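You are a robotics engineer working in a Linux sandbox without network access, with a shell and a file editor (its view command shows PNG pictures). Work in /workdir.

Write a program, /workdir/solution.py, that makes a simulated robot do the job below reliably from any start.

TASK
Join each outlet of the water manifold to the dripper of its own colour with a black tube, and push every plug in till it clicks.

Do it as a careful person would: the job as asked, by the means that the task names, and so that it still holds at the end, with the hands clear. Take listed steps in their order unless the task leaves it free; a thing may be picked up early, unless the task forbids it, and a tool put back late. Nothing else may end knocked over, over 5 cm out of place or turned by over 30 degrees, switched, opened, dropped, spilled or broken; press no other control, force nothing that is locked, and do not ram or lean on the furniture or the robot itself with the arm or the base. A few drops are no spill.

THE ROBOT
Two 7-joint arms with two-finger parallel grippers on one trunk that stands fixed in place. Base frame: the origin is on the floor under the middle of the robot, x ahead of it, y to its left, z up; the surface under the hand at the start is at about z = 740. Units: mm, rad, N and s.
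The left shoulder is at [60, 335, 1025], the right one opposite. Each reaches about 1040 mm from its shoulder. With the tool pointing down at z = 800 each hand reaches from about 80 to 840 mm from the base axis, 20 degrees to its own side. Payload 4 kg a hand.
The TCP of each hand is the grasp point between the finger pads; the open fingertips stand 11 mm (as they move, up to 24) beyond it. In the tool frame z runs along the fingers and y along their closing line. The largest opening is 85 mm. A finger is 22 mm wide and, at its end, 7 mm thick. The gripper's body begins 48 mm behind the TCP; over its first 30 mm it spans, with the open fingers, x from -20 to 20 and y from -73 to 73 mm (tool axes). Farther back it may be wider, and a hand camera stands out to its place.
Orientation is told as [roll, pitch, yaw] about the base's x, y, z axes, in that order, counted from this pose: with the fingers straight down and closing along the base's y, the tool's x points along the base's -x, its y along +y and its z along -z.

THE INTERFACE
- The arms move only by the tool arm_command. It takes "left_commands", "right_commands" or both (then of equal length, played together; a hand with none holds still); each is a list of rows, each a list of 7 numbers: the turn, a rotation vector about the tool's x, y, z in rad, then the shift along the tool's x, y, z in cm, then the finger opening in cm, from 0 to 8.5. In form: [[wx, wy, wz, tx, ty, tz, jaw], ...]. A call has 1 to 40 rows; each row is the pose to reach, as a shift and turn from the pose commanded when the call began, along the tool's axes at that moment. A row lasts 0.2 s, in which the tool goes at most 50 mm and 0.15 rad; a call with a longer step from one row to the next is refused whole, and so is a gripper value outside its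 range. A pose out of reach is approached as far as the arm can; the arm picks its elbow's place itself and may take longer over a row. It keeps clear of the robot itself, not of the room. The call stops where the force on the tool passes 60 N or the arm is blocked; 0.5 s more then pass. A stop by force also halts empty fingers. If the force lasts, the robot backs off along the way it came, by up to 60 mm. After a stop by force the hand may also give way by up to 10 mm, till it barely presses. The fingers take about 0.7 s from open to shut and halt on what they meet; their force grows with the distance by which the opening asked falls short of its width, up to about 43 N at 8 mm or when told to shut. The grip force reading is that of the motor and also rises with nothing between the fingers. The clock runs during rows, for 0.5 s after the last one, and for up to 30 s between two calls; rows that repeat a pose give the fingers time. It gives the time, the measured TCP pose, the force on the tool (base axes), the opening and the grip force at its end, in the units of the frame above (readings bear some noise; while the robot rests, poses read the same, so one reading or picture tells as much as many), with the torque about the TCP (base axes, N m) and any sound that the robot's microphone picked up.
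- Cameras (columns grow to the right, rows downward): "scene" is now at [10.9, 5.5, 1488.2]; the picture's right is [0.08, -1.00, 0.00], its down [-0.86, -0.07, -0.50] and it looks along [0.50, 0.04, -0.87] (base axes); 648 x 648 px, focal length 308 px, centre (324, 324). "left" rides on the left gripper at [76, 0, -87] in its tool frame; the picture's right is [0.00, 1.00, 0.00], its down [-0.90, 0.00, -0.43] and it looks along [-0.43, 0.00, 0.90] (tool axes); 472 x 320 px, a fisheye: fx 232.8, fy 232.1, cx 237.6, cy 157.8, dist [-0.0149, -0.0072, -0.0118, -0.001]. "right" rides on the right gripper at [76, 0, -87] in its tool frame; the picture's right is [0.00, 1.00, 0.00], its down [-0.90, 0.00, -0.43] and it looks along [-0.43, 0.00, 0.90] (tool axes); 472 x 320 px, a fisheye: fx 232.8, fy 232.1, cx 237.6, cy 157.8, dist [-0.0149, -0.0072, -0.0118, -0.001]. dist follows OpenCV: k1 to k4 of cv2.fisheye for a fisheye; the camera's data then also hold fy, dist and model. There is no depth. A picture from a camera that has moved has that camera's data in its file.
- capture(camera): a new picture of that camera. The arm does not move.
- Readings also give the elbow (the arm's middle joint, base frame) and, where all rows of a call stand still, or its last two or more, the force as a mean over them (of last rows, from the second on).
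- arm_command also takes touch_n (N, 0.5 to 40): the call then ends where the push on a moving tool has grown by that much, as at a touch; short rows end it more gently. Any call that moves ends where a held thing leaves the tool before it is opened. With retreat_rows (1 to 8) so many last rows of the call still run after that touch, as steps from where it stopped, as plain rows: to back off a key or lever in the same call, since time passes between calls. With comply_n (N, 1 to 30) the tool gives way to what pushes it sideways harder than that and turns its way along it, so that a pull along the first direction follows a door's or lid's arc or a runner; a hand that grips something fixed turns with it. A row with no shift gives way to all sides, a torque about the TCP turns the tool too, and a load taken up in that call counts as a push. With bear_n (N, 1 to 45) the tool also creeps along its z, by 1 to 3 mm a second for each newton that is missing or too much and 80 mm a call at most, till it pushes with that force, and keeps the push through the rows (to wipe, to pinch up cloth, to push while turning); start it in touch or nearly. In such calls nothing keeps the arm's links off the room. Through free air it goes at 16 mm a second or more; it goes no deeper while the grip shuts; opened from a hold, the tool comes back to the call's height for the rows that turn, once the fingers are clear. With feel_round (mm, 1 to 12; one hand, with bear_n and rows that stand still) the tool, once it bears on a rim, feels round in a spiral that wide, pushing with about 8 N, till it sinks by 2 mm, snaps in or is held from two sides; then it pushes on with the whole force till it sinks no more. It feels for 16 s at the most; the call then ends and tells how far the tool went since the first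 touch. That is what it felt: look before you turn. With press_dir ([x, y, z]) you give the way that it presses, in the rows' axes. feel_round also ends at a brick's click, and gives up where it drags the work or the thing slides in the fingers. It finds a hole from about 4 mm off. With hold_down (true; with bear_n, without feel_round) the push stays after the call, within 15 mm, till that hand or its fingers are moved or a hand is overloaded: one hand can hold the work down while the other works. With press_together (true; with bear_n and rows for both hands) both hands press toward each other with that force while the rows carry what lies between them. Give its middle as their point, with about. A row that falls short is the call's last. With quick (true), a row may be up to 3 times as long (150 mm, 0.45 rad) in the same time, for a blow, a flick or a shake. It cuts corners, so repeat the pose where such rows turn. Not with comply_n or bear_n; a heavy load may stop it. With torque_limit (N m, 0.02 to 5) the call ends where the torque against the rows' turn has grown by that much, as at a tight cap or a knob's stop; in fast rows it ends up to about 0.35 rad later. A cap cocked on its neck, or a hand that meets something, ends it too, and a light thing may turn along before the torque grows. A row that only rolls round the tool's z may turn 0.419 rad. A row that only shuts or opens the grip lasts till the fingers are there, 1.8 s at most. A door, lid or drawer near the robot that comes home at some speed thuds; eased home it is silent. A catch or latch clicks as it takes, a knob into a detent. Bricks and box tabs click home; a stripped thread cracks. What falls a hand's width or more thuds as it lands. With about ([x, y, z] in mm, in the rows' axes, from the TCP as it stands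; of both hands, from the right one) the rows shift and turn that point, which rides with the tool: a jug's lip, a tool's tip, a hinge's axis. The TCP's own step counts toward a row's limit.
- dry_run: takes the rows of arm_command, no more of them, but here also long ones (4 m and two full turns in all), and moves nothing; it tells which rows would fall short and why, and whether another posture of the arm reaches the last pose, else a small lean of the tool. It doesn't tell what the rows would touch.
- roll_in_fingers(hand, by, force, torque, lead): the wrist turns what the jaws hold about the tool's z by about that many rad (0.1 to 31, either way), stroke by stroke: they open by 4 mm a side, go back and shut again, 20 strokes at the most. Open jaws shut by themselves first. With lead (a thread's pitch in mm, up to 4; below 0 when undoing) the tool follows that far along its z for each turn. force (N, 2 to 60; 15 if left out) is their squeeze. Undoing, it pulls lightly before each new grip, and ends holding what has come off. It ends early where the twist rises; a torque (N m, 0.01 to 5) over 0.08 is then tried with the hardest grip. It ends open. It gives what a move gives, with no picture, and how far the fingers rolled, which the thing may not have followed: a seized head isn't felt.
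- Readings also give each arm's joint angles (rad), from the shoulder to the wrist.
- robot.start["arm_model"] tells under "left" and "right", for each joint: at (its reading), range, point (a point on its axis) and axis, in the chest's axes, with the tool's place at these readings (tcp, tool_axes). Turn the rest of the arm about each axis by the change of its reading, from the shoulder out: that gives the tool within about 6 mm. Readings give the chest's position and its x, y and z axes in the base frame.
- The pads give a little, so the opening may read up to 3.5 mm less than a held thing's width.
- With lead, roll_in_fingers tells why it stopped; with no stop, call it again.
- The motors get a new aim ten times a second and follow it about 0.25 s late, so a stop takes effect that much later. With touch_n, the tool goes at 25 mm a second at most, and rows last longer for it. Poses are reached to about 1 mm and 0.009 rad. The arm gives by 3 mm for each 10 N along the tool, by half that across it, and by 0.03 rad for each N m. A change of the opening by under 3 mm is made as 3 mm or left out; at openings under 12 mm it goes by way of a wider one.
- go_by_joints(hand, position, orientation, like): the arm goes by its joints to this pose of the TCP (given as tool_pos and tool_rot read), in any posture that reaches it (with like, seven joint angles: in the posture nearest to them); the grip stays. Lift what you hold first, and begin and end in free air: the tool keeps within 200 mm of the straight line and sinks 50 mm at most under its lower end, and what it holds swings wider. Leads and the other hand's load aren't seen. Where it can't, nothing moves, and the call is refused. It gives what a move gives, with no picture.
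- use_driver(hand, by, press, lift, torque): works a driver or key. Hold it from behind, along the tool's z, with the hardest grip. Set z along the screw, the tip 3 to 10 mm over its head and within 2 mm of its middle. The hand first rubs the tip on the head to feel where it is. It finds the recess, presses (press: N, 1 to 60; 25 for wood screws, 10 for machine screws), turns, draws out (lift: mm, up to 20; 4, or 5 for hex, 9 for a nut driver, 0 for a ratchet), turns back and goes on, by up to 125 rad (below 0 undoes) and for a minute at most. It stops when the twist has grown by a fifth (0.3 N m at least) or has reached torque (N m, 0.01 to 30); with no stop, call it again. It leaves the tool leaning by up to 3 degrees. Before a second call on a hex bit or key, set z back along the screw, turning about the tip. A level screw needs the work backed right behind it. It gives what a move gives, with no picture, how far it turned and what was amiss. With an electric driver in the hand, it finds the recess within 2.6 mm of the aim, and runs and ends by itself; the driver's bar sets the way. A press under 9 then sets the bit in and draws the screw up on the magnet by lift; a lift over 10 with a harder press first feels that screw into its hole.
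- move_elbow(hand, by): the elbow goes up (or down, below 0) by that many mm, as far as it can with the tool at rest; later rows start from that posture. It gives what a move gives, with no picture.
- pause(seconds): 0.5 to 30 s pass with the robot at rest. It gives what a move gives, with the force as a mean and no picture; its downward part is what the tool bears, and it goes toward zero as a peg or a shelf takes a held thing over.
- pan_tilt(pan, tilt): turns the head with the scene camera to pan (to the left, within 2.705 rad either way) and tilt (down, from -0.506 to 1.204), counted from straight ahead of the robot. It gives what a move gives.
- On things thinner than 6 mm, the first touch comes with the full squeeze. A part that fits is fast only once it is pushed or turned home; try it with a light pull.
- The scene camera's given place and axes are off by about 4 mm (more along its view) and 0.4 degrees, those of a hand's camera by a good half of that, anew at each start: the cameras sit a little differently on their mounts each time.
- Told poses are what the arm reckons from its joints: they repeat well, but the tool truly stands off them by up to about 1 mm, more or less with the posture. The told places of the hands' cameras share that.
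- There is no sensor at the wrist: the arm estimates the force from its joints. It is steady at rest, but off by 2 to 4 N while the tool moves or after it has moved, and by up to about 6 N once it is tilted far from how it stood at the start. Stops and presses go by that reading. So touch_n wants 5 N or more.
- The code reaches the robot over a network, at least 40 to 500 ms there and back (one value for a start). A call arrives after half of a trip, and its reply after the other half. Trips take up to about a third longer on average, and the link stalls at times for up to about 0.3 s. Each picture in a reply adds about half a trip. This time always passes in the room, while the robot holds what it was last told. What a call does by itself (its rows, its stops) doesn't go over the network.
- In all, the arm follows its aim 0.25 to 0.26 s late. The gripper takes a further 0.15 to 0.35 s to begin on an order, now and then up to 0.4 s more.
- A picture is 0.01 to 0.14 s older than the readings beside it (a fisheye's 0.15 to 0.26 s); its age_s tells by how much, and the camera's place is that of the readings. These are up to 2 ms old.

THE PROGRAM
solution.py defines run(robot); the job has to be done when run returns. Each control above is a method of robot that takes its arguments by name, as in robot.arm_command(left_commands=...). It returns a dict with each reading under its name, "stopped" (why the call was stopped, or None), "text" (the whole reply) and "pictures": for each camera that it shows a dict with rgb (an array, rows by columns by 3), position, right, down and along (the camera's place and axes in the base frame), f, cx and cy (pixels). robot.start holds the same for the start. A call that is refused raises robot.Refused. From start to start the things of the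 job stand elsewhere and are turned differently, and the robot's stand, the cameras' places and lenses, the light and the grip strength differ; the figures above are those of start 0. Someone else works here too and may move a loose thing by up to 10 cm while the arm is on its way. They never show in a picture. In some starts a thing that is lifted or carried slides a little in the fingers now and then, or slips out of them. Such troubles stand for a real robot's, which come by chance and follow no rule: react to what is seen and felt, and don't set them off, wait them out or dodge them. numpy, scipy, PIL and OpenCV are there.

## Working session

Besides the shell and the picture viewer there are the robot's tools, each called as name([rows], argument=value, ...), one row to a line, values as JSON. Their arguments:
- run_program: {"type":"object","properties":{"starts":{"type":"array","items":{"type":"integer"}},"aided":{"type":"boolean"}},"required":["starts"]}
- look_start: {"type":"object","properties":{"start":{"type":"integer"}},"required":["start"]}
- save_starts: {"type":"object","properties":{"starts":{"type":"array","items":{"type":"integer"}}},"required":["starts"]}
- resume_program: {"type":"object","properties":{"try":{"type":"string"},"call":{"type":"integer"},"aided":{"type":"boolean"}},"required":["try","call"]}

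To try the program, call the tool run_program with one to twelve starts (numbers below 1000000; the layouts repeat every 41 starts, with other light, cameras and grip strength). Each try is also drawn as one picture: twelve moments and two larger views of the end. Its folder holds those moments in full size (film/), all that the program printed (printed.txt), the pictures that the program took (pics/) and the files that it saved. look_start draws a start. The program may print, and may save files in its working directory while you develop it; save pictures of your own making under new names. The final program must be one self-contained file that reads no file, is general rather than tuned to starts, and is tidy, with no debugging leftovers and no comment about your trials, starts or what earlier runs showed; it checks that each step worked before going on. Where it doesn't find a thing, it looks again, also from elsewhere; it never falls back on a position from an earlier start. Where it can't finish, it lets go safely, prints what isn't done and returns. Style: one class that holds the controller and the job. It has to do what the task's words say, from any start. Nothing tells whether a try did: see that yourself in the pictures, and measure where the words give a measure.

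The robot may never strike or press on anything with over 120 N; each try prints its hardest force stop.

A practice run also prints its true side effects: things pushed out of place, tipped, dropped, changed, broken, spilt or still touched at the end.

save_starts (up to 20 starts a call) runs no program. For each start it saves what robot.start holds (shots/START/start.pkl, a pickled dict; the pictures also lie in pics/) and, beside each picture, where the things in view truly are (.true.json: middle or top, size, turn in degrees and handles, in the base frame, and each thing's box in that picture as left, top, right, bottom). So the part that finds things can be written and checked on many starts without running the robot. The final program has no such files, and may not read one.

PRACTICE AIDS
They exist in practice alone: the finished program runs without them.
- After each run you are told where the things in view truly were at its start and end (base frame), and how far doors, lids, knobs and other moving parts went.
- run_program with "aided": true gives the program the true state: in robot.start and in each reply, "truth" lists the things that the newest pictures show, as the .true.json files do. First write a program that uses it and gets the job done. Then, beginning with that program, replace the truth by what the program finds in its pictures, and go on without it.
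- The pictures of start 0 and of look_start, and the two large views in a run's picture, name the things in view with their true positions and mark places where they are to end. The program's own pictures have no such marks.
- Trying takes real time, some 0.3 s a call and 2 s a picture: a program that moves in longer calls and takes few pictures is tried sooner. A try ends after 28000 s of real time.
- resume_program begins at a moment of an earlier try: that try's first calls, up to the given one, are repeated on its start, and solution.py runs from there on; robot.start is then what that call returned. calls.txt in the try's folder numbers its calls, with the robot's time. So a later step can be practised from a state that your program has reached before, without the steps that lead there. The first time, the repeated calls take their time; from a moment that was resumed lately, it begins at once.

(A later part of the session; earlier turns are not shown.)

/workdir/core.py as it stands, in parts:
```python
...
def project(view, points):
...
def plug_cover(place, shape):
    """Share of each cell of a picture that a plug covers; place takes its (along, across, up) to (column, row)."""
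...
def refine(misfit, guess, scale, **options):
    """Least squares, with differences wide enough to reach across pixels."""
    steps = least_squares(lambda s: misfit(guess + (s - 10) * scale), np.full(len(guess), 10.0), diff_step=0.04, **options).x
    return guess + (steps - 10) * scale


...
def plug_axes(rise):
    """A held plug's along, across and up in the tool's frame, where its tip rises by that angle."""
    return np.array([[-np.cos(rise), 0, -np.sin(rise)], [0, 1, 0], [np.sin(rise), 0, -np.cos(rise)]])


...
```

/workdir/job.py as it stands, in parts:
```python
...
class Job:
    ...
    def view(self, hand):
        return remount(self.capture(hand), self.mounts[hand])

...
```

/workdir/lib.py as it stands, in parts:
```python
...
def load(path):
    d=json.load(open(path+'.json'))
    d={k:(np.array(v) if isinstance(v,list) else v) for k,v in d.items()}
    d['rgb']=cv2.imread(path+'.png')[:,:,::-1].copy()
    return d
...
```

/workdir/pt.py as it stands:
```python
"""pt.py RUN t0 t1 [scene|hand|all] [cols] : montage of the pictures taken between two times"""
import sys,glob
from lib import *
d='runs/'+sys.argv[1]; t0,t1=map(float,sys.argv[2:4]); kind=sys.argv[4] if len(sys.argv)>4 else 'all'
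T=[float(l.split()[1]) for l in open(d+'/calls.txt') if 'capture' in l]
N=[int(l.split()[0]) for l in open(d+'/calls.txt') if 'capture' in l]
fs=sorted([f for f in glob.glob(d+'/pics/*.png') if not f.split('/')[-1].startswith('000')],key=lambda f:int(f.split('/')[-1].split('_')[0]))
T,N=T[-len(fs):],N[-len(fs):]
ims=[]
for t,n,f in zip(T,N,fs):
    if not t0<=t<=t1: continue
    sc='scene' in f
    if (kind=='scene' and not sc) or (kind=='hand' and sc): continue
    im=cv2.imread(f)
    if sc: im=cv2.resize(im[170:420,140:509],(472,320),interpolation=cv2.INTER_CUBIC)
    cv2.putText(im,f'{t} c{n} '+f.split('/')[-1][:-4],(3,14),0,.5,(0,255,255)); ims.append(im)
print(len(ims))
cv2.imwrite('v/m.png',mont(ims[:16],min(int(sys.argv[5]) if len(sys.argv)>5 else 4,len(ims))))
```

View /workdir/v/m.png

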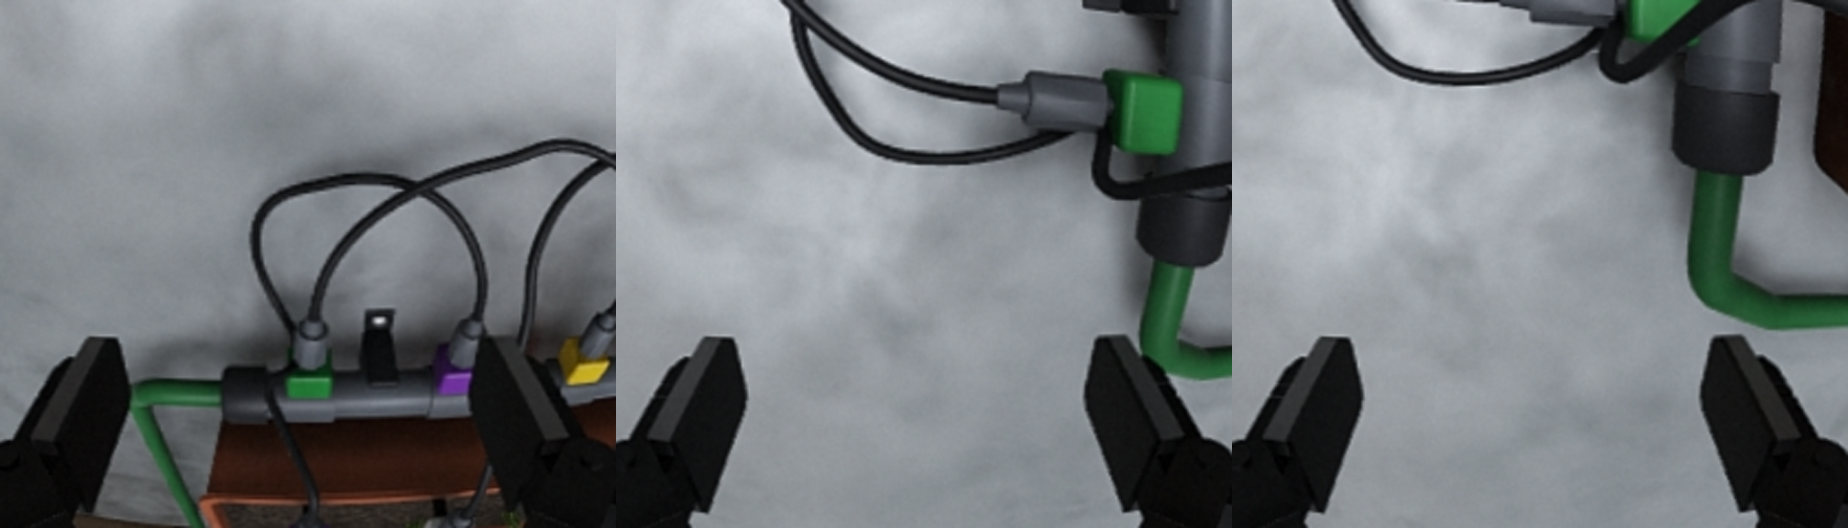

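```bash
cd /workdir && cat > t_gauge2.py <<'P'
import pickle,sys
from lib import *
from multiprocessing import Pool
exec(open('core.py').read())
D=pickle.load(open('gauge2.pkl','rb'))+pickle.load(open('gauge.pkl','rb'))
def held2(view, middle, hi, span, mode):
    corner = np.round(project(view, middle)).astype(int) - [8, 38]
    light = view["rgb"][corner[1]:corner[1] + 76, corner[0]:corner[0] + 17].mean(2)
    bare = np.interp(np.arange(76), [15, 56], [np.percentile(light[:15], 90), np.percentile(light[56:], 90)])
    dark = np.clip((hi-light / (bare[:, None] + 1))/span,0,1)
    slide = np.cross(middle - view["eye"], [0, 1, 0]) / np.linalg.norm(middle - view["eye"]) if mode==0 else np.array([1.,0,0])
    def misfit(x):
        centre = middle + x[0] * slide + [0, x[1], 0]
        cover = plug_cover(lambda rims: project(view, rims @ plug_axes(x[2]) + centre) - corner, dark.shape)
        return (dark - cv2.GaussianBlur(cover, (0, 0), 0.7)).ravel()
    guesses = np.array(list(itertools.product(range(-10, 8), [0], np.arange(-0.7, 0.75, 0.1))))
    x = refine(misfit, min(guesses, key=lambda guess: (misfit(guess) ** 2).sum()), [1, 1, 0.1])
    return middle + x[0] * slide, x[2], (misfit(x) ** 2).sum()
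CFG=[(0.92,0.3,1),(0.85,0.3,1),(0.8,0.25,1),(0.75,0.2,1),(0.7,0.2,1)]
def f(d):
    s,t,h,seq=d; out=[]
    for cfg in CFG:
        acc=0;r=[]
        for v in seq[:4]:
            acc=np.maximum(acc,v['rgb']); m,rise,q=held2(dict(v,rgb=acc),np.array([-5,0,18.7]),*cfg); r.append((m[0],rise,q))
        out.append(r)
    return s,t,h,out
if __name__=='__main__':
    R=Pool(8).map(f,D); pickle.dump(R,open('g2res.pkl','wb'))
    for k,cfg in enumerate(CFG):
        A=np.array([r[3][k][0] for r in R]); L=np.array([r[3][k][-1] for r in R])
        print(cfg,'first: misfit pct',np.percentile(A[:,2],[25,50,75,90]).round(1),'last',np.percentile(L[:,2],[25,50,75,90]).round(1),'rise pct',np.percentile(L[:,1],[5,25,50,75,95]).round(2),'x',np.percentile(L[:,0],[5,25,50,75,95]).round(1),'n>0.1',(A[:,1]>0.1).sum(),(L[:,1]>0.1).sum(),len(R))
P
nproc; time python3 t_gauge2.py
```

```text
2
(0.92, 0.3, 1) first: misfit pct [ 7.5 11.1 31.1 56.9] last [ 7.2  9.5 14.1 21.7] rise pct [-0.31 -0.05 -0.01  0.01  0.15] x [-6.9 -5.1 -4.5 -4.  -2.8] n>0.1 50 25 340
(0.85, 0.3, 1) first: misfit pct [ 7.9  9.9 29.6 53.3] last [ 7.5  9.3 12.2 20.5] rise pct [-0.32 -0.08 -0.03 -0.01  0.12] x [-7.  -5.2 -4.6 -4.  -2.9] n>0.1 40 20 340
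(0.8, 0.25, 1) first: misfit pct [ 9.2 11.2 30.8 54.4] last [ 9.  10.3 13.6 21.1] rise pct [-0.32 -0.09 -0.04 -0.02  0.11] x [-7.  -5.2 -4.6 -4.1 -2.9] n>0.1 39 20 340
(0.75, 0.2, 1) first: misfit pct [10.8 12.9 33.  57. ] last [10.5 11.9 15.4 22.5] rise pct [-0.32 -0.1  -0.05 -0.02  0.11] x [-7.  -5.2 -4.7 -4.1 -2.9] n>0.1 37 18 340
(0.7, 0.2, 1) first: misfit pct [12.9 16.3 35.2 63.4] last [12.1 14.3 18.4 30.1] rise pct [-0.33 -0.11 -0.07 -0.04  0.09] x [-7.1 -5.2 -4.7 -4.1 -2.9] n>0.1 31 14 340
real	1m43.338s
user	3m17.556s
sys	0m0.626s
```

```bash
cd /workdir && python3 - <<'P'
import pickle,numpy as np
R=pickle.load(open('g2res.pkl','rb'))
for i,(s,t,h,o) in enumerate(R):
    if any(r[1]>0.1 and r[2]<45 for r in o[0]) or any(r[1]>0.1 and r[2]<45 for r in o[2]) or o[2][-1][2]>30:
        print('N' if i<178 else 'o',s,t,h[0],' | '.join(' '.join(f'{r[1]:.2f}/{r[2]:.0f}' for r in o[k]) for k in (0,2)), round(o[2][-1][0],1))
P
```

```text
N 14 557.0 r -0.10/65 -0.10/64 -0.11/63 -0.10/63 | -0.11/73 -0.12/70 -0.11/74 -0.11/77 -10.2
N 14 588.8 r 0.39/22 | 0.41/25 -15.5
N 24 268.0 r 0.20/45 0.19/25 | 0.19/46 0.17/30 -4.3
N 24 399.6 l 0.40/46 0.43/37 0.01/10 | 0.40/55 -0.01/38 -0.03/11 -4.7
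N 3 534.0 l 0.46/47 0.19/41 -0.00/16 | 0.45/55 0.15/33 -0.04/10 -4.8
N 4 123.3 r 0.48/43 0.17/7 | 0.49/38 0.13/7 -6.9
N 4 1244.9 l 0.35/41 0.01/8 | 0.16/44 -0.02/9 -4.9
N 8 291.9 l 0.70/66 0.69/45 0.26/22 | -0.06/65 0.73/59 -0.01/19 -3.5
N 8 377.8 r -0.01/78 -0.02/75 -0.02/73 -0.02/49 | -0.02/86 -0.03/75 -0.03/80 -0.03/61 -10.9
N 8 405.5 r 0.36/82 0.40/78 0.40/64 0.34/54 | 0.33/77 0.37/74 0.39/66 0.40/65 -15.0
N 8 518.6 l 0.63/51 0.62/46 0.15/19 | -0.05/80 0.67/48 0.01/17 -4.2
N 9 101.9 l 0.07/21 | 0.04/33 -4.1
N 9 641.1 r 0.18/12 | 0.16/10 -5.4
N 9 669.5 r 0.16/11 | 0.15/11 -5.6
o 10 114.7 l 0.60/55 0.35/54 -0.01/9 | 0.51/68 0.33/45 -0.03/11 -3.8
o 19 406.9 r 0.12/9 | 0.09/8 -5.6
o 19 1095.6 l 0.18/13 | 0.16/12 -5.0
o 19 1231.2 r 0.12/15 | 0.09/16 -4.9
o 24 356.8 l -0.28/63 -0.29/33 -0.30/31 -0.30/29 | -0.30/57 -0.30/34 -0.30/32 -0.31/31 -5.9
o 24 453.5 l -0.30/44 -0.31/36 -0.31/37 -0.31/35 | -0.32/41 -0.32/35 -0.32/35 -0.32/35 -5.5
o 24 469.6 l -0.30/46 -0.31/34 -0.31/34 -0.31/33 | -0.31/40 -0.32/33 -0.32/33 -0.32/33 -5.7
o 24 485.7 l -0.30/48 -0.31/36 -0.31/35 -0.31/34 | -0.31/41 -0.32/34 -0.32/33 -0.32/33 -5.6
o 24 549.4 l -0.31/73 -0.32/53 -0.32/50 -0.32/48 | -0.32/70 -0.32/49 -0.33/45 -0.33/44 -5.3
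o 24 565.2 l -0.31/68 -0.32/49 -0.32/43 -0.32/40 | -0.32/66 -0.33/46 -0.33/40 -0.33/38 -5.4
o 24 581.2 l -0.30/69 -0.32/49 -0.32/46 -0.32/44 | -0.33/65 -0.33/47 -0.33/43 -0.33/40 -5.2
o 24 644.6 l -0.32/65 -0.32/52 -0.32/46 -0.32/46 | -0.32/64 -0.33/49 -0.33/41 -0.33/42 -5.5
o 24 661.5 l -0.31/75 -0.32/43 -0.32/39 -0.32/40 | -0.32/66 -0.32/41 -0.32/37 -0.33/36 -5.5
o 24 677.4 l -0.31/68 -0.32/51 -0.32/41 -0.32/40 | -0.32/63 -0.32/45 -0.32/38 -0.33/37 -5.5
o 24 740.8 l -0.30/63 -0.32/45 -0.32/42 -0.32/43 | -0.32/62 -0.33/46 -0.32/42 -0.33/43 -5.6
o 24 756.6 l -0.30/66 -0.31/50 -0.31/36 -0.32/33 | -0.32/64 -0.32/46 -0.32/36 -0.32/35 -5.7
o 24 772.4 l -0.31/75 -0.32/60 -0.32/49 -0.32/49 | -0.32/68 -0.32/66 -0.32/53 -0.32/55 -5.7
o 24 1595.9 r 0.18/11 | 0.15/10 -5.1
o 27 127.9 r 0.16/72 0.14/34 0.16/33 0.13/29 | 0.13/65 0.12/35 0.12/29 0.10/27 -6.8
o 27 269.9 r -0.02/19 | -0.06/40 -3.6
o 27 412.2 r 0.00/28 | -0.02/31 -4.6
o 27 880.5 r 0.20/160 0.09/46 0.09/39 | 0.11/223 0.06/105 0.07/96 -3.2
o 27 1362.6 l 0.19/11 | 0.17/9 -6.0
o 27 1394.3 r 0.14/7 | 0.11/11 -4.9
o 3 748.6 l 0.16/9 | 0.12/15 -2.8
o 3 786.1 l 0.18/15 | 0.13/14 -2.9
o 3 840.8 l 0.17/18 | 0.10/13 -2.8
o 4 968.1 r 0.18/10 | 0.14/6 -6.1
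o 4 1211.5 l 0.15/13 | 0.12/13 -6.3
o 4 1776.1 l 0.36/40 0.07/8 | 0.24/48 0.03/9 -6.2
o 9 914.7 l 0.14/12 | 0.12/10 -4.5
o 9 962.6 l 0.19/15 | 0.18/17 -4.6
o 9 1008.4 l 0.24/19 | 0.23/23 -5.1
o 9 1127.3 l 0.10/9 | 0.08/9 -4.1
o 9 1161.5 r 0.27/23 | 0.26/19 -7.0
```

```bash
cd /workdir && grep -n -E "survey|pick|grasp|spread|hooked|put down" runs/029_start18/log.txt | cut -d: -f2- | awk '$1>560' | sed 's/, /,/g' | cut -c1-150; python3 pt.py 029_start18 760 1060 hand 4
```

```text
 563.1 survey [(481,-313,3.4),(485,-272,3.7),(509,-119,3.0),(504,-104,4.9)]
 577.1 pick right [509.21,-118.57,3.03] [[-1.1,-1.08,0.02]]
 580.4   grasp [-0.08,0.03,11.22,-0.0,0.0,0.0] 30.4 [2.0,0.3,2.7]
 590.6 survey [(481,-313,3.4),(485,-272,3.8),(509,-118,7.0),(504,-104,8.6)]
 604.8 pick right [480.9,-313.05,3.04] [[-0.83,-0.51,0.01]]
 609.2   grasp [-0.23,-0.04,0.42,0.0,0.0,-0.01] 14.8 [1.6,-1.4,2.0]
 652.2 pick left [416.62,-1.94,2.07] [[-7.44,-4.62,0.09]]
 657.2   grasp [-0.09,-0.21,0.3,-0.0,-0.01,-0.0] 14.8 [0.4,1.3,0.4]
 736.9 survey [(509,-119,9.7),(504,-104,11.4)]
 736.9 spread [570.88,-305.88,-0.21] 24.0
 750.8   grasp [-0.34,-0.66,0.12,0.0,-0.0,0.0] 0.0 [0.7,-2.4,2.3]
 750.8 put down right [563.3,-305.0,764.8,0.0,-0.12,-0.21] 0.0
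 758.4 survey [(509,-119,14.0),(504,-104,16.5),(588,-122,5.7)]
 767.6 pick right [587.69,-122.13,6.23] []
 785.6 survey [(509,-118,13.8),(504,-104,15.9),(587,-122,10.2)]
 785.6 spread [630.88,195.83,0.21] 24.0
 799.4   grasp [-0.09,1.01,0.5,-0.0,-0.0,-0.0] 0.0 [0.9,2.2,1.2]
 799.4 put down left [625.9,195.8,764.0,-0.0,-0.0,0.21] 0.0
 816.7 survey [(509,-118,14.4),(505,-104,15.2),(587,-122,14.2),(557,-180,5.3)]
 832.5 pick right [557.02,-179.82,1.92] []
 855.3 survey [(509,-118,14.0),(504,-104,15.4),(587,-122,14.0)]
 868.1 pick right [509.16,-118.24,3.03] [[-1.41,-1.8,0.01]]
 871.5   grasp [1.98,0.75,10.92,-0.0,0.0,-0.0] 30.4 [1.3,0.3,1.2]
 895.6 survey [(509,-118,17.9),(505,-104,19.6),(557,-181,9.1)]
 895.6 spread [632.13,194.99,0.21] 24.0
 909.6   grasp [-0.64,0.25,0.6,0.0,0.0,0.0] 0.0 [0.5,0.9,2.5]
 909.6 put down left [626.6,194.2,764.1,0.0,0.0,0.21] 0.0
 930.4 survey [(509,-118,17.7),(504,-104,19.6),(587,-122,13.9)]
 938.4 pick right [587.0,-121.53,6.26] []
 956.3 survey [(509,-118,18.0),(504,-104,20.1),(588,-122,17.8),(556,-181,13.5)]
 970.9 pick right [556.14,-180.77,1.86] []
 993.8 survey [(509,-119,17.8),(505,-104,19.6),(557,-181,17.2)]
 993.8 spread [566.71,-206.89,1.92] 12.0
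1012.6   grasp [0.67,-0.66,1.02,0.0,0.0,-0.0] 3.6 [3.1,-1.8,1.4]
1015.1 hooked -1.0
1021.0 hooked 1.0
1027.1 put down right [568.3,-228.5,810.6,-0.02,-0.06,-3.9] 3.6
1054.2 survey [(509,-118,17.6),(504,-104,19.6)]
1054.2 spread [536.56,-121.17,3.04] 12.0
1071.6   grasp [-0.42,0.2,0.42,0.0,0.0,0.0] 3.2 [1.3,-0.5,3.8]
1118.0 pick left [448.55,-16.99,1.88] [[-0.67,1.32,0.01]]
1122.9   grasp [0.17,-0.18,-0.5,0.0,-0.0,-0.0] 15.6 [-0.1,2.2,-0.8]
1122.9 put down right [466.6,-304.6,809.8,-0.0,0.0,-1.57] 3.2
1175.2 pick right [431.89,34.41,4.1] [[-1.14,-0.95,0.0]]
1180.3   grasp [-0.18,0.17,0.12,-0.0,-0.0,-0.0] 15.1 [-1.1,-1.1,2.0]
67
```

View /workdir/v/m.png

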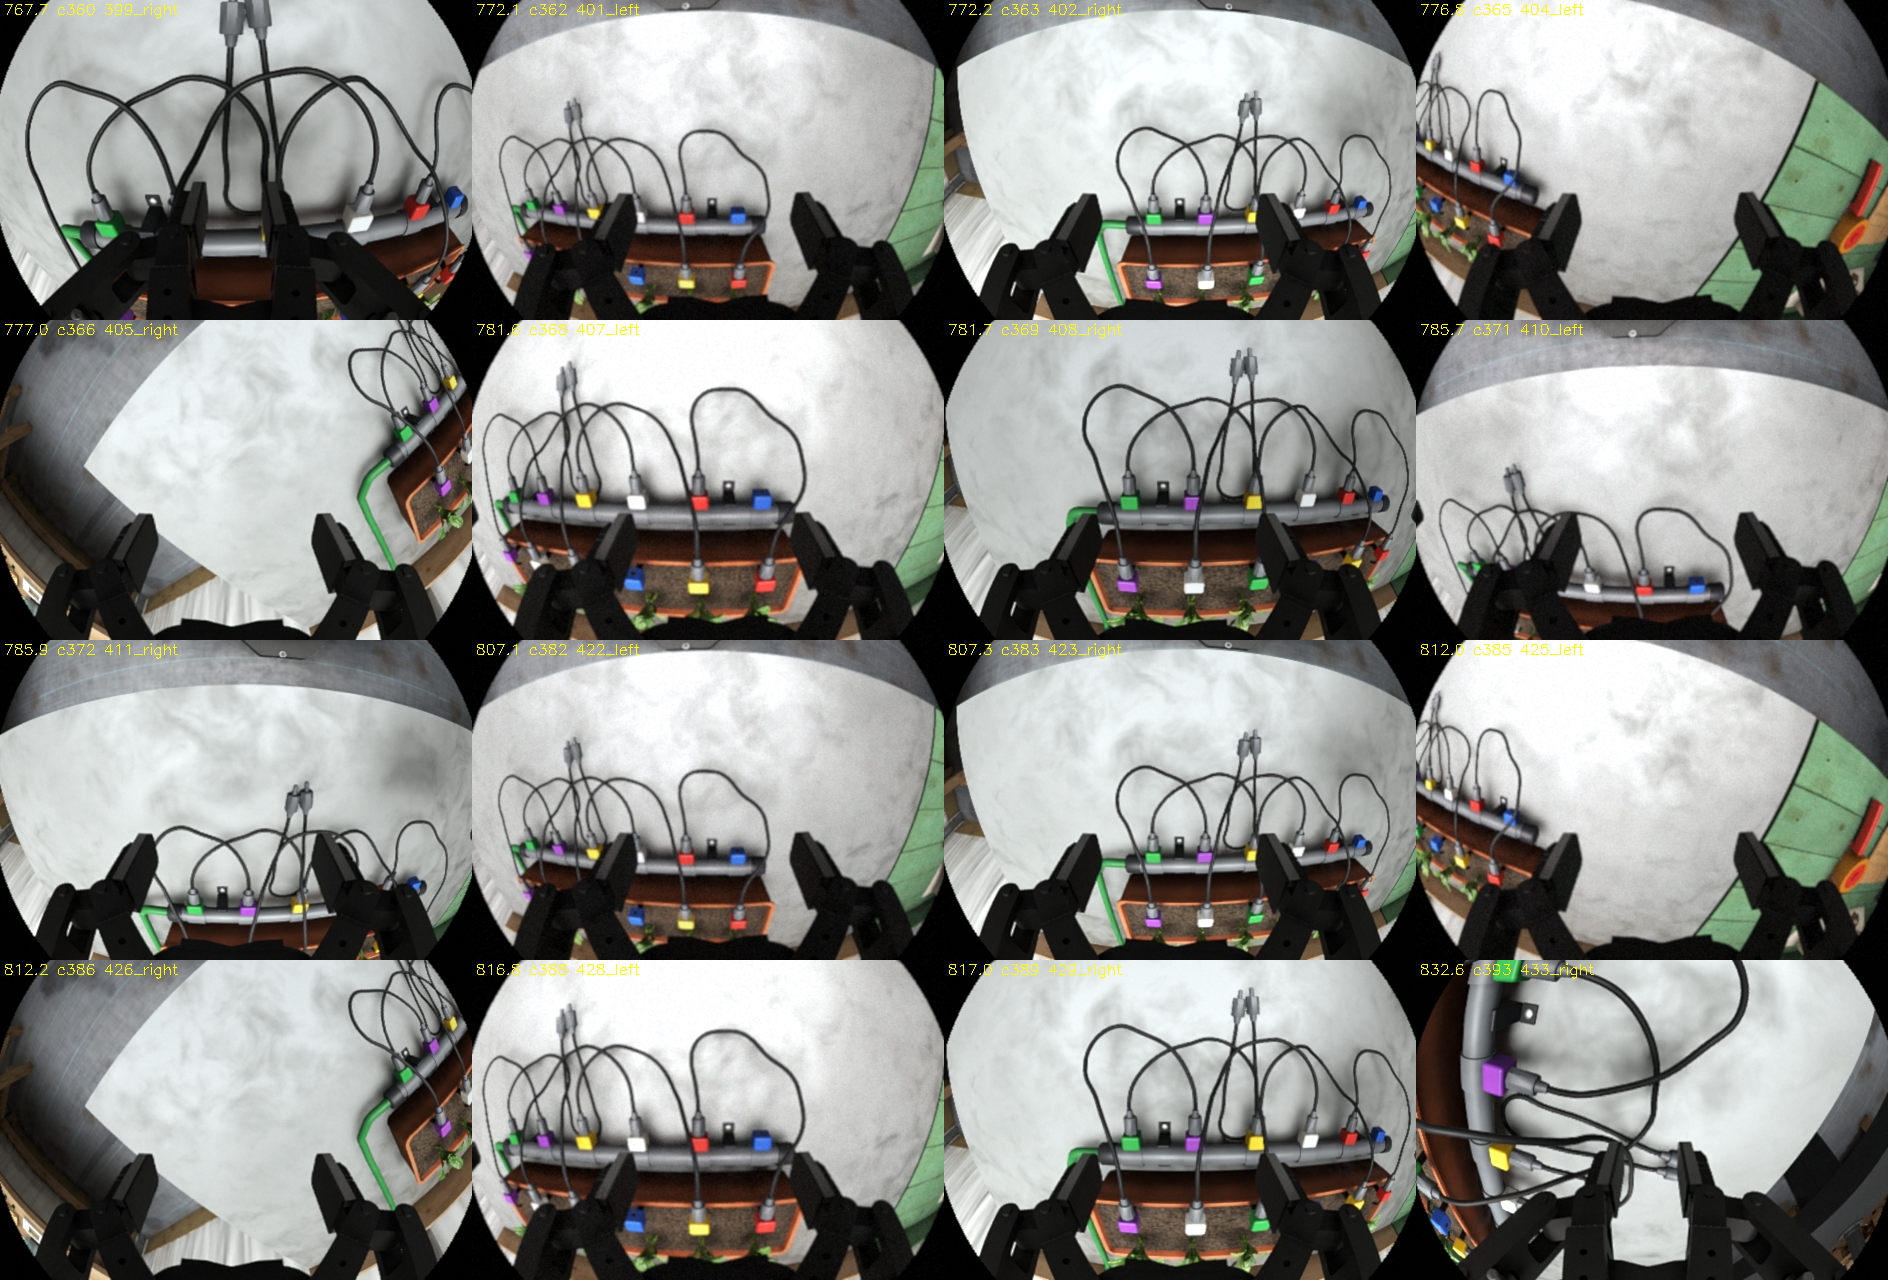

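```bash
cd /workdir && for a in "8 820 1370" "4 1560 1950"; do set -- $a; grep -E "survey|pick|grasp|spread|hooked|put down|landed" runs/029_start$1/log.txt | awk -v a=$2 -v b=$3 '$1>a && $1<b' | sed 's/, /,/g' | cut -c1-170; echo; done;  for a in "3 0 480" "9 400 640"; do set -- $a; grep -E "spot|comb|landed" runs/029_start$1/log.txt | awk -v a=$2 -v b=$3 '$1>a && $1<b' | sed 's/, /,/g' | cut -c1-200; echo; done; python3 pt.py 029_start3 60 480 scene 4
```

```text
 852.5 survey [(339,-267,6.1),(344,-244,5.3),(338,-173,9.2),(346,-154,6.3)]
 866.2 pick right [343.63,-244.2,3.32] [[0.02,1.2,-0.01]]
 869.5   grasp [0.42,0.18,12.6,0.0,0.0,-0.0] 30.0 [-1.0,-0.8,-1.3]
 879.0 survey [(344,-244,9.9),(339,-267,10.1),(337,-173,8.2),(346,-151,10.8),(359,-176,5.5)]
 893.6 pick right [359.4,-176.15,2.63] []
 901.5 survey [(340,-267,9.5),(344,-244,9.6),(338,-173,12.7),(346,-154,6.4)]
 916.5 pick right [346.06,-154.35,2.34] [[1.08,1.94,0.04]]
 919.8   grasp [0.55,-0.02,12.2,0.0,0.0,-0.0] 30.4 [-0.5,-0.2,-1.3]
 935.8 survey [(340,-267,9.4),(344,-244,9.6),(338,-173,16.4),(346,-151,14.7),(485,-272,7.2)]
 944.9 pick right [485.33,-272.38,6.16] []
 959.1 survey [(340,-267,9.6),(343,-244,9.1),(338,-173,16.2),(346,-155,14.2),(485,-272,11.2),(432,-300,5.6)]
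 970.4 pick right [431.79,-300.16,4.49] []
 989.3 survey [(340,-267,9.7),(344,-244,9.3),(338,-173,16.3),(346,-154,10.5),(390,-189,2.5),(486,-272,11.6),(361,-176,9.6)]
 997.5 pick right [390.22,-188.61,5.98] []
1016.2 survey [(344,-244,9.6),(340,-267,9.6),(338,-173,17.0),(346,-154,14.3),(485,-272,11.0)]
1016.2 spread [382.62,-266.62,-3.14] 24.0
1034.6   grasp [0.38,0.12,0.6,0.0,0.0,0.0] 3.6 [-2.5,0.1,1.8]
1071.7 landed [([326.18,-17.55,1.78],289,0.0,0.3),([337.32,-153.03,2.04],153,20.0,6.3),([351.21,-144.25,1.85],161,108.0,6.3)]
1078.0 pick left [326.18,-17.55,1.78] [[-0.28,1.25,0.01]]
1082.6   grasp [0.28,-0.13,0.6,0.0,0.0,0.0] 16.0 [-0.6,-0.9,-0.7]
1082.6 put down right [355.1,-304.6,809.9,0.0,0.0,-1.57] 3.6
1127.9 landed [([334.15,31.24,4.07],308,0.0,0.4)]
1134.8 pick right [334.15,31.24,4.07] [[0.14,1.49,-0.01]]
1139.6   grasp [-0.3,0.08,0.3,0.0,0.0,0.0] 14.8 [-1.1,-1.3,-2.5]
1229.3 survey [(363,-141,9.9),(345,-149,8.5)]
1229.3 spread [366.37,-215.86,-1.26] 24.0
1244.0   grasp [0.28,0.11,0.6,0.0,0.0,-0.0] 4.0 [-0.5,-2.2,1.8]
1280.3 landed []
1285.7 landed [([359.28,-259.59,1.89],95,0.0,5.3)]
1290.9 put down right [356.3,-354.8,790.4,0.0,0.8,-1.58] 4.0
1306.8 survey [(414,-373,3.5),(462,-369,3.6)]
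1322.7 pick right [413.84,-372.79,1.62] [[1.14,0.14,0.04]]
1327.8   grasp [0.28,-0.27,0.0,-0.0,0.0,0.0] 14.8 [0.6,1.1,-2.9]
1365.6 landed [([331.4,-64.1,2.09],308,0.0,0.5)]

1572.7 survey [(339,42,5.5),(329,63,6.6)]
1587.6 pick left [338.84,41.92,3.6] [[-0.27,0.37,-0.01]]
1591.3   grasp [0.24,-0.78,12.6,0.0,-0.0,0.0] 30.0 [-0.2,-0.9,1.9]
1607.1 survey [(329,63,10.9),(338,42,9.8),(512,-146,5.0)]
1623.0 pick right [512.27,-146.27,0.7] []
1649.7 survey [(339,42,9.4),(329,63,10.6),(513,-146,9.0)]
1649.7 spread [383.55,57.68,0.42] 24.0
1664.4   grasp [-0.38,0.36,0.6,0.0,0.0,0.0] 3.5 [-0.6,-2.0,1.0]
1704.1 landed []
1710.0 landed [([353.68,186.71,5.11],78,0.0,5.4),([362.57,259.08,4.26],8,6.0,7.4)]
1715.3 put down left [356.0,264.6,790.1,0.0,0.8,1.58] 3.5
1730.0 survey [(361,217,3.3),(468,221,3.5)]
1746.4 pick left [361.13,216.69,4.48] [[-0.52,0.5,-0.0]]
1751.8   grasp [0.91,-0.05,0.1,0.0,0.0,-0.0] 14.8 [-0.6,-0.7,2.1]
1791.6 landed [([327.17,-118.1,4.39],335,0.0,0.6)]
1798.6 pick right [327.17,-118.1,4.39] [[-0.57,-0.17,0.01]]
1804.1   grasp [-0.39,-0.3,0.5,0.0,-0.0,0.0] 14.8 [2.5,0.2,0.5]
1888.1 hooked 1.0

  68.9 spot [446.22,-110.0] 68.2 curl -30.0
  82.2 landed [([534.9,-240.14,3.6],185,0.0,6.3),([517.18,-202.52,3.61],217,0.0,6.3)]
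  87.7 landed [([534.28,-240.88,3.59],204,0.0,5.8),([516.9,-202.66,3.61],237,0.0,5.7)]
 115.8 spot [446.22,60.0] 64.9 curl -70.0
 130.5 landed [([535.63,72.42,3.12],317,0.0,5.0),([535.97,114.25,3.13],359,0.0,5.4),([519.28,-11.71,2.82],233,0.0,5.4),([533.25,27.6,2.8],272,0.0,5.5)]
 135.8 landed [([518.69,-11.62,2.81],253,0.0,5.1),([532.69,27.97,2.81],293,0.0,5.0),([534.92,72.6,3.11],338,0.0,5.3),([535.6,114.55,3.13],380,0.0,5.6),([516.63,-202.11,3.61],63,0.0,7.0),([541.11,-271.
 158.9 comb
 182.5   combed [0.1,4.9,2.8] 6.8 14.8 [1.7,21.4,64.1,0.0,-3.25,-6.29]
 208.7 spot [446.22,-140.0] 63.31 curl 0.0
 221.8 landed [([534.52,-240.55,3.6],223,0.0,6.1),([516.8,-202.72,3.61],253,0.0,6.0)]
 253.3 spot [436.22,0.0] 61.6 curl -70.0
 267.6 landed [([518.95,-11.96,2.81],293,0.0,4.9),([532.49,27.71,2.8],333,0.0,5.0),([535.17,72.25,3.12],378,0.0,5.5),([534.46,-238.82,3.62],71,0.0,7.4),([525.06,-194.35,3.43],112,0.0,7.5)]
 272.8 landed [([518.4,-11.68,2.81],313,0.0,4.9),([534.88,-240.19,3.6],89,0.0,6.5),([532.11,27.76,2.81],354,0.0,5.4),([517.07,-202.42,3.61],123,0.0,6.6),([474.94,-289.92,2.78],48,0.0,7.2)]
 295.5 comb
 321.1   combed [1.4,6.3,7.8] 7.2 14.8 [1.1,99.9,335.6,-0.0,-3.25,-6.29]
 349.3 spot [436.22,30.0] 60.4 curl 0.0
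 363.8 landed [([535.33,72.63,3.11],362,0.0,5.2),([532.89,27.89,2.8],318,0.0,5.0),([519.02,-11.64,2.81],276,0.0,5.1),([517.06,-201.2,3.6],110,0.0,6.7),([409.03,-83.64,0.08],193,0.0,6.5)]
 368.9 landed [([519.17,-12.15,2.82],295,0.0,5.0),([532.41,27.39,2.8],337,0.0,5.1),([406.58,-82.58,-0.05],214,0.0,1.7),([535.29,-240.06,3.6],114,0.0,6.6),([517.6,-202.38,3.61],124,0.0,6.6)]

 462.6 spot [423.27,0.0] 77.84 curl -30.0
 476.4 landed [([402.71,138.55,4.1],175,0.0,5.2)]
 481.1 landed [([397.26,188.34,4.03],148,0.0,5.9)]
 507.9 spot [423.27,30.0] 76.8 curl -70.0
 521.5 landed [([447.91,168.54,4.15],172,0.0,5.1)]
 526.2 landed [([441.01,216.18,4.02],148,0.0,5.8),([491.2,340.02,6.23],15,131.0,8.2)]
 549.9 comb
 574.4   combed [1.9,-0.6,5.0] 6.5 14.8 [0.7,-103.5,340.3,-0.01,-3.25,6.29]
 599.9 spot [423.27,-30.0] 76.4 curl 0.0
 614.2 landed [([415.21,47.76,4.55],227,0.0,4.7)]
 618.9 landed [([411.18,56.96,4.44],238,0.0,0.7),([425.71,286.59,2.4],8,56.0,8.2)]

17
```

View /workdir/v/m.png

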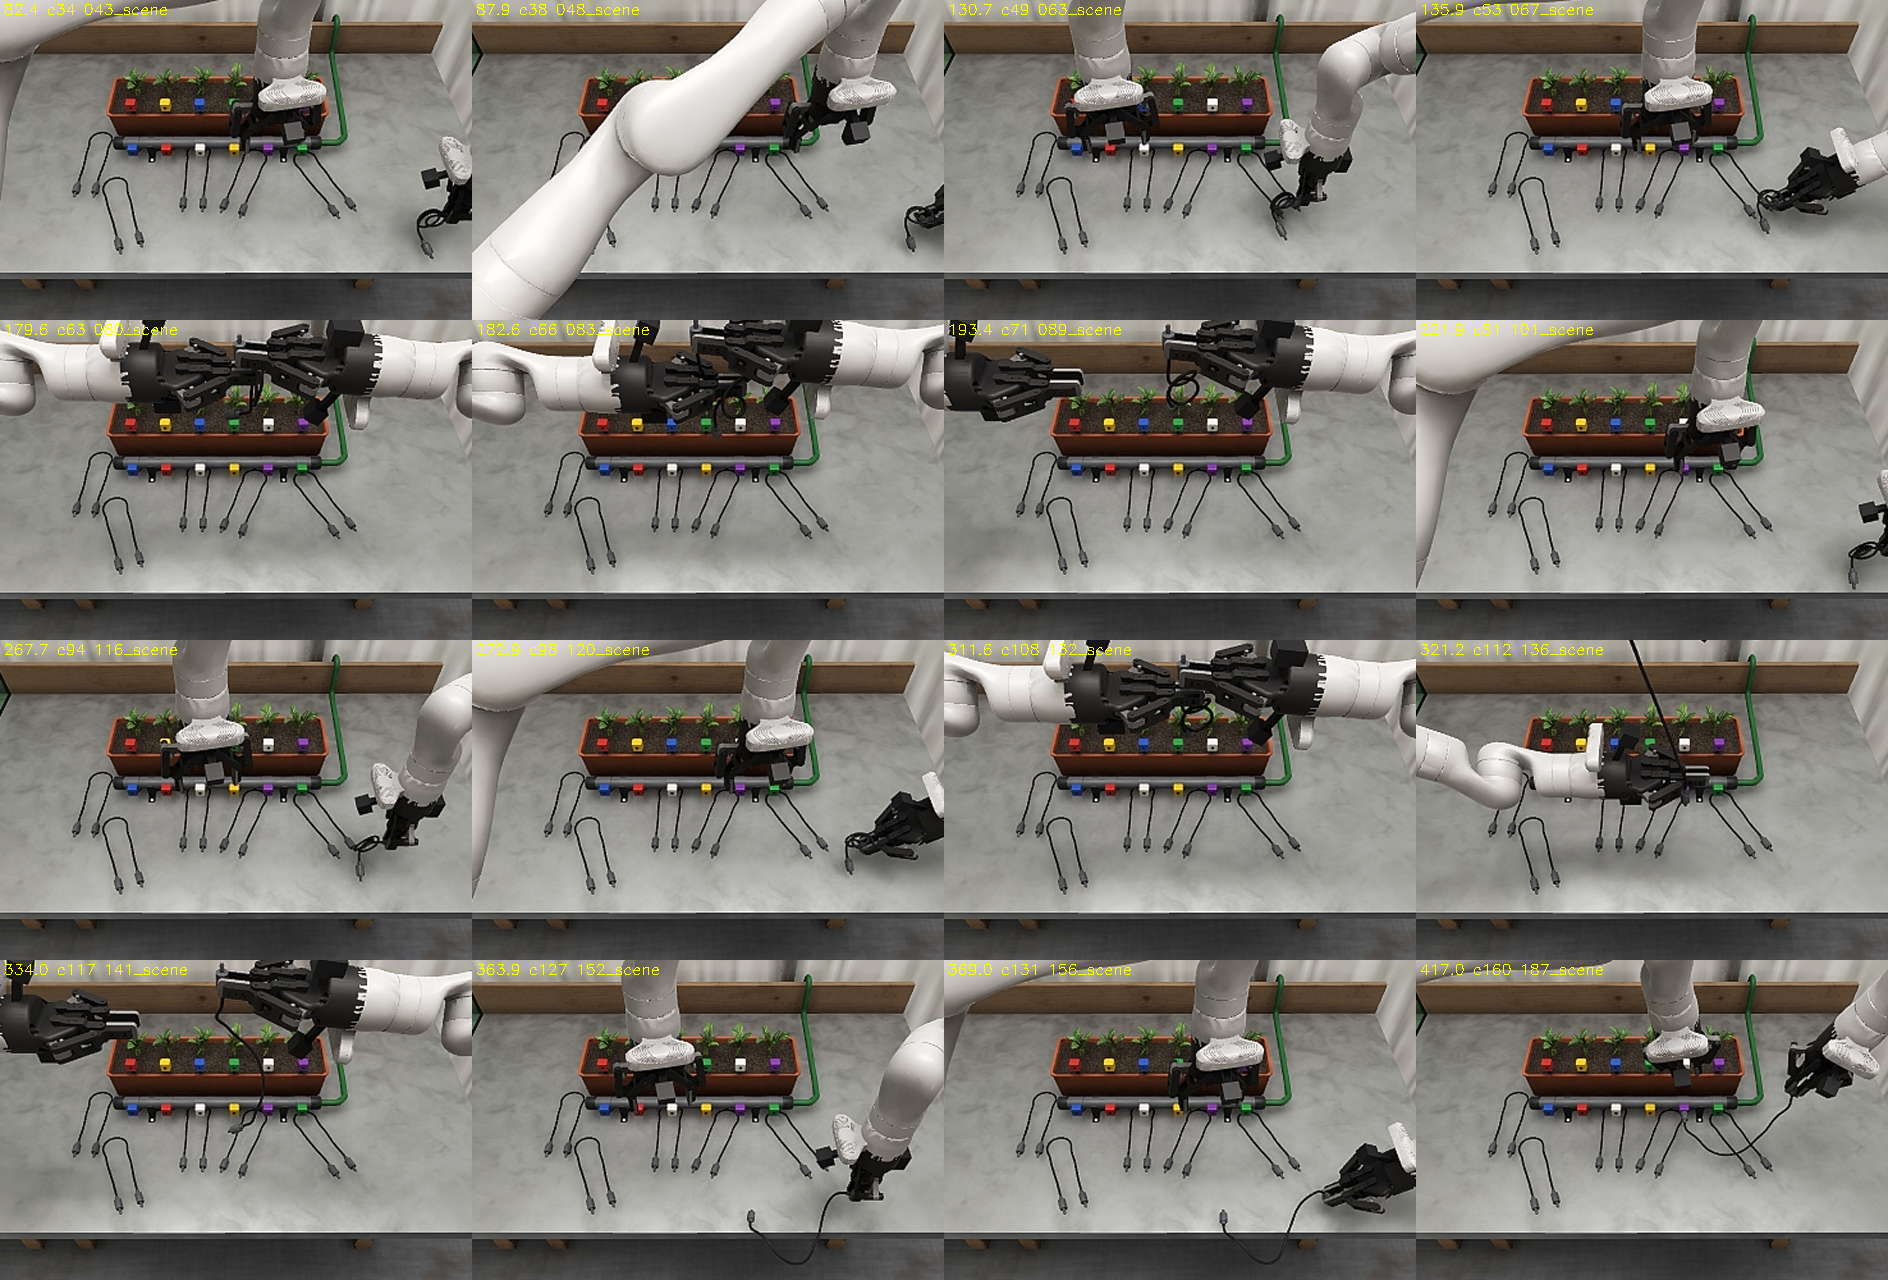

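```bash
cd /workdir && ls && wc -l core.py job.py && cat build.sh mk.sh ev.sh lg.sh
```

```text
base.py
build.sh
cal.pkl
core.py
core_v1.py
ev.sh
exp.py
fix.json
g2res.pkl
gauge.pkl
gauge2.pkl
gv.py
held.pkl
held.py
job.py
job_v022.py
job_v1.py
job_v1b.py
lg.sh
lib.py
mc.py
mk.sh
mont.py
mt.py
pics
pt.py
pushes.py
runs
shots
solution.py
start0
t_cal.py
t_dims.py
t_fix.py
t_gauge.py
t_gauge2.py
t_gauge_data.py
t_held.py
t_held_data.py
t_misc.py
t_plug.py
t_reach.py
t_rough.py
t_str.py
v
  365 core.py
  738 job.py
 1103 total
#!/bin/bash
cd /workdir
if [ "$1" = final ]; then cat core.py job.py | grep -v '#D$' | cat -s > /tmp/s.py; python3 - <<'P'
import re
s=''.join(l for l in open('/workdir/core.py').readlines()+open('/workdir/job.py').readlines() if not l.rstrip().endswith('#D'))
s=re.sub(r'\n\n\n+(    [^ ])',r'\n\n\1',s)
open('/workdir/solution.py','w').write(s)
P
else cat core.py job.py > solution.py; fi
python3 -c "import ast;ast.parse(open('/workdir/solution.py').read())" && wc -l solution.py
#!/bin/bash
# usage: mk.sh exp.py  -> solution.py = core + job (without run) + exp
cd /workdir; cat core.py job.py $1 > solution.py
#!/bin/bash
# one-letter event summary per run
for d in runs/$1_start*; do echo -n "$(basename $d): "; awk '
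/ survey /{printf " S"} / spread /{printf "w"} / pick /{printf ($0 ~ /\[\]$/ ? "?" : "p")} / hooked /{printf "H"} / comb$/{printf "C"} / landed /{printf "L"}
/ taut True/{printf "t"} / taut False/{printf "F"} / line up /{printf "i"} / feel -/{printf "<"} / feel 45/{printf "B"} / feel 14/{printf "f"} /heard.*snap/{printf "*"} /heard.*pop/{printf "o"} /heard.*thud/{printf "!"} / unplug /{printf "U"} / put down /{printf "D"} / open /{printf " O"}
END{print ""}' $d/log.txt; done
#!/bin/bash
# usage: lg.sh run t0 t1  : compact log
awk -v a=${2:-0} -v b=${3:-99999} '$1+0>=a && $1+0<=b' runs/$1/log.txt | grep -v -E "heard snap| home | open " | sed -E 's/\[-?[0-9.]+(, -?[0-9.]+){6}\]$//; s/stopped in row ([0-9]+) \((left|right) hand\): the force on the tool changed by.{0,12}/touch@\1/; s/, /,/g' | cut -c1-${4:-170}
```

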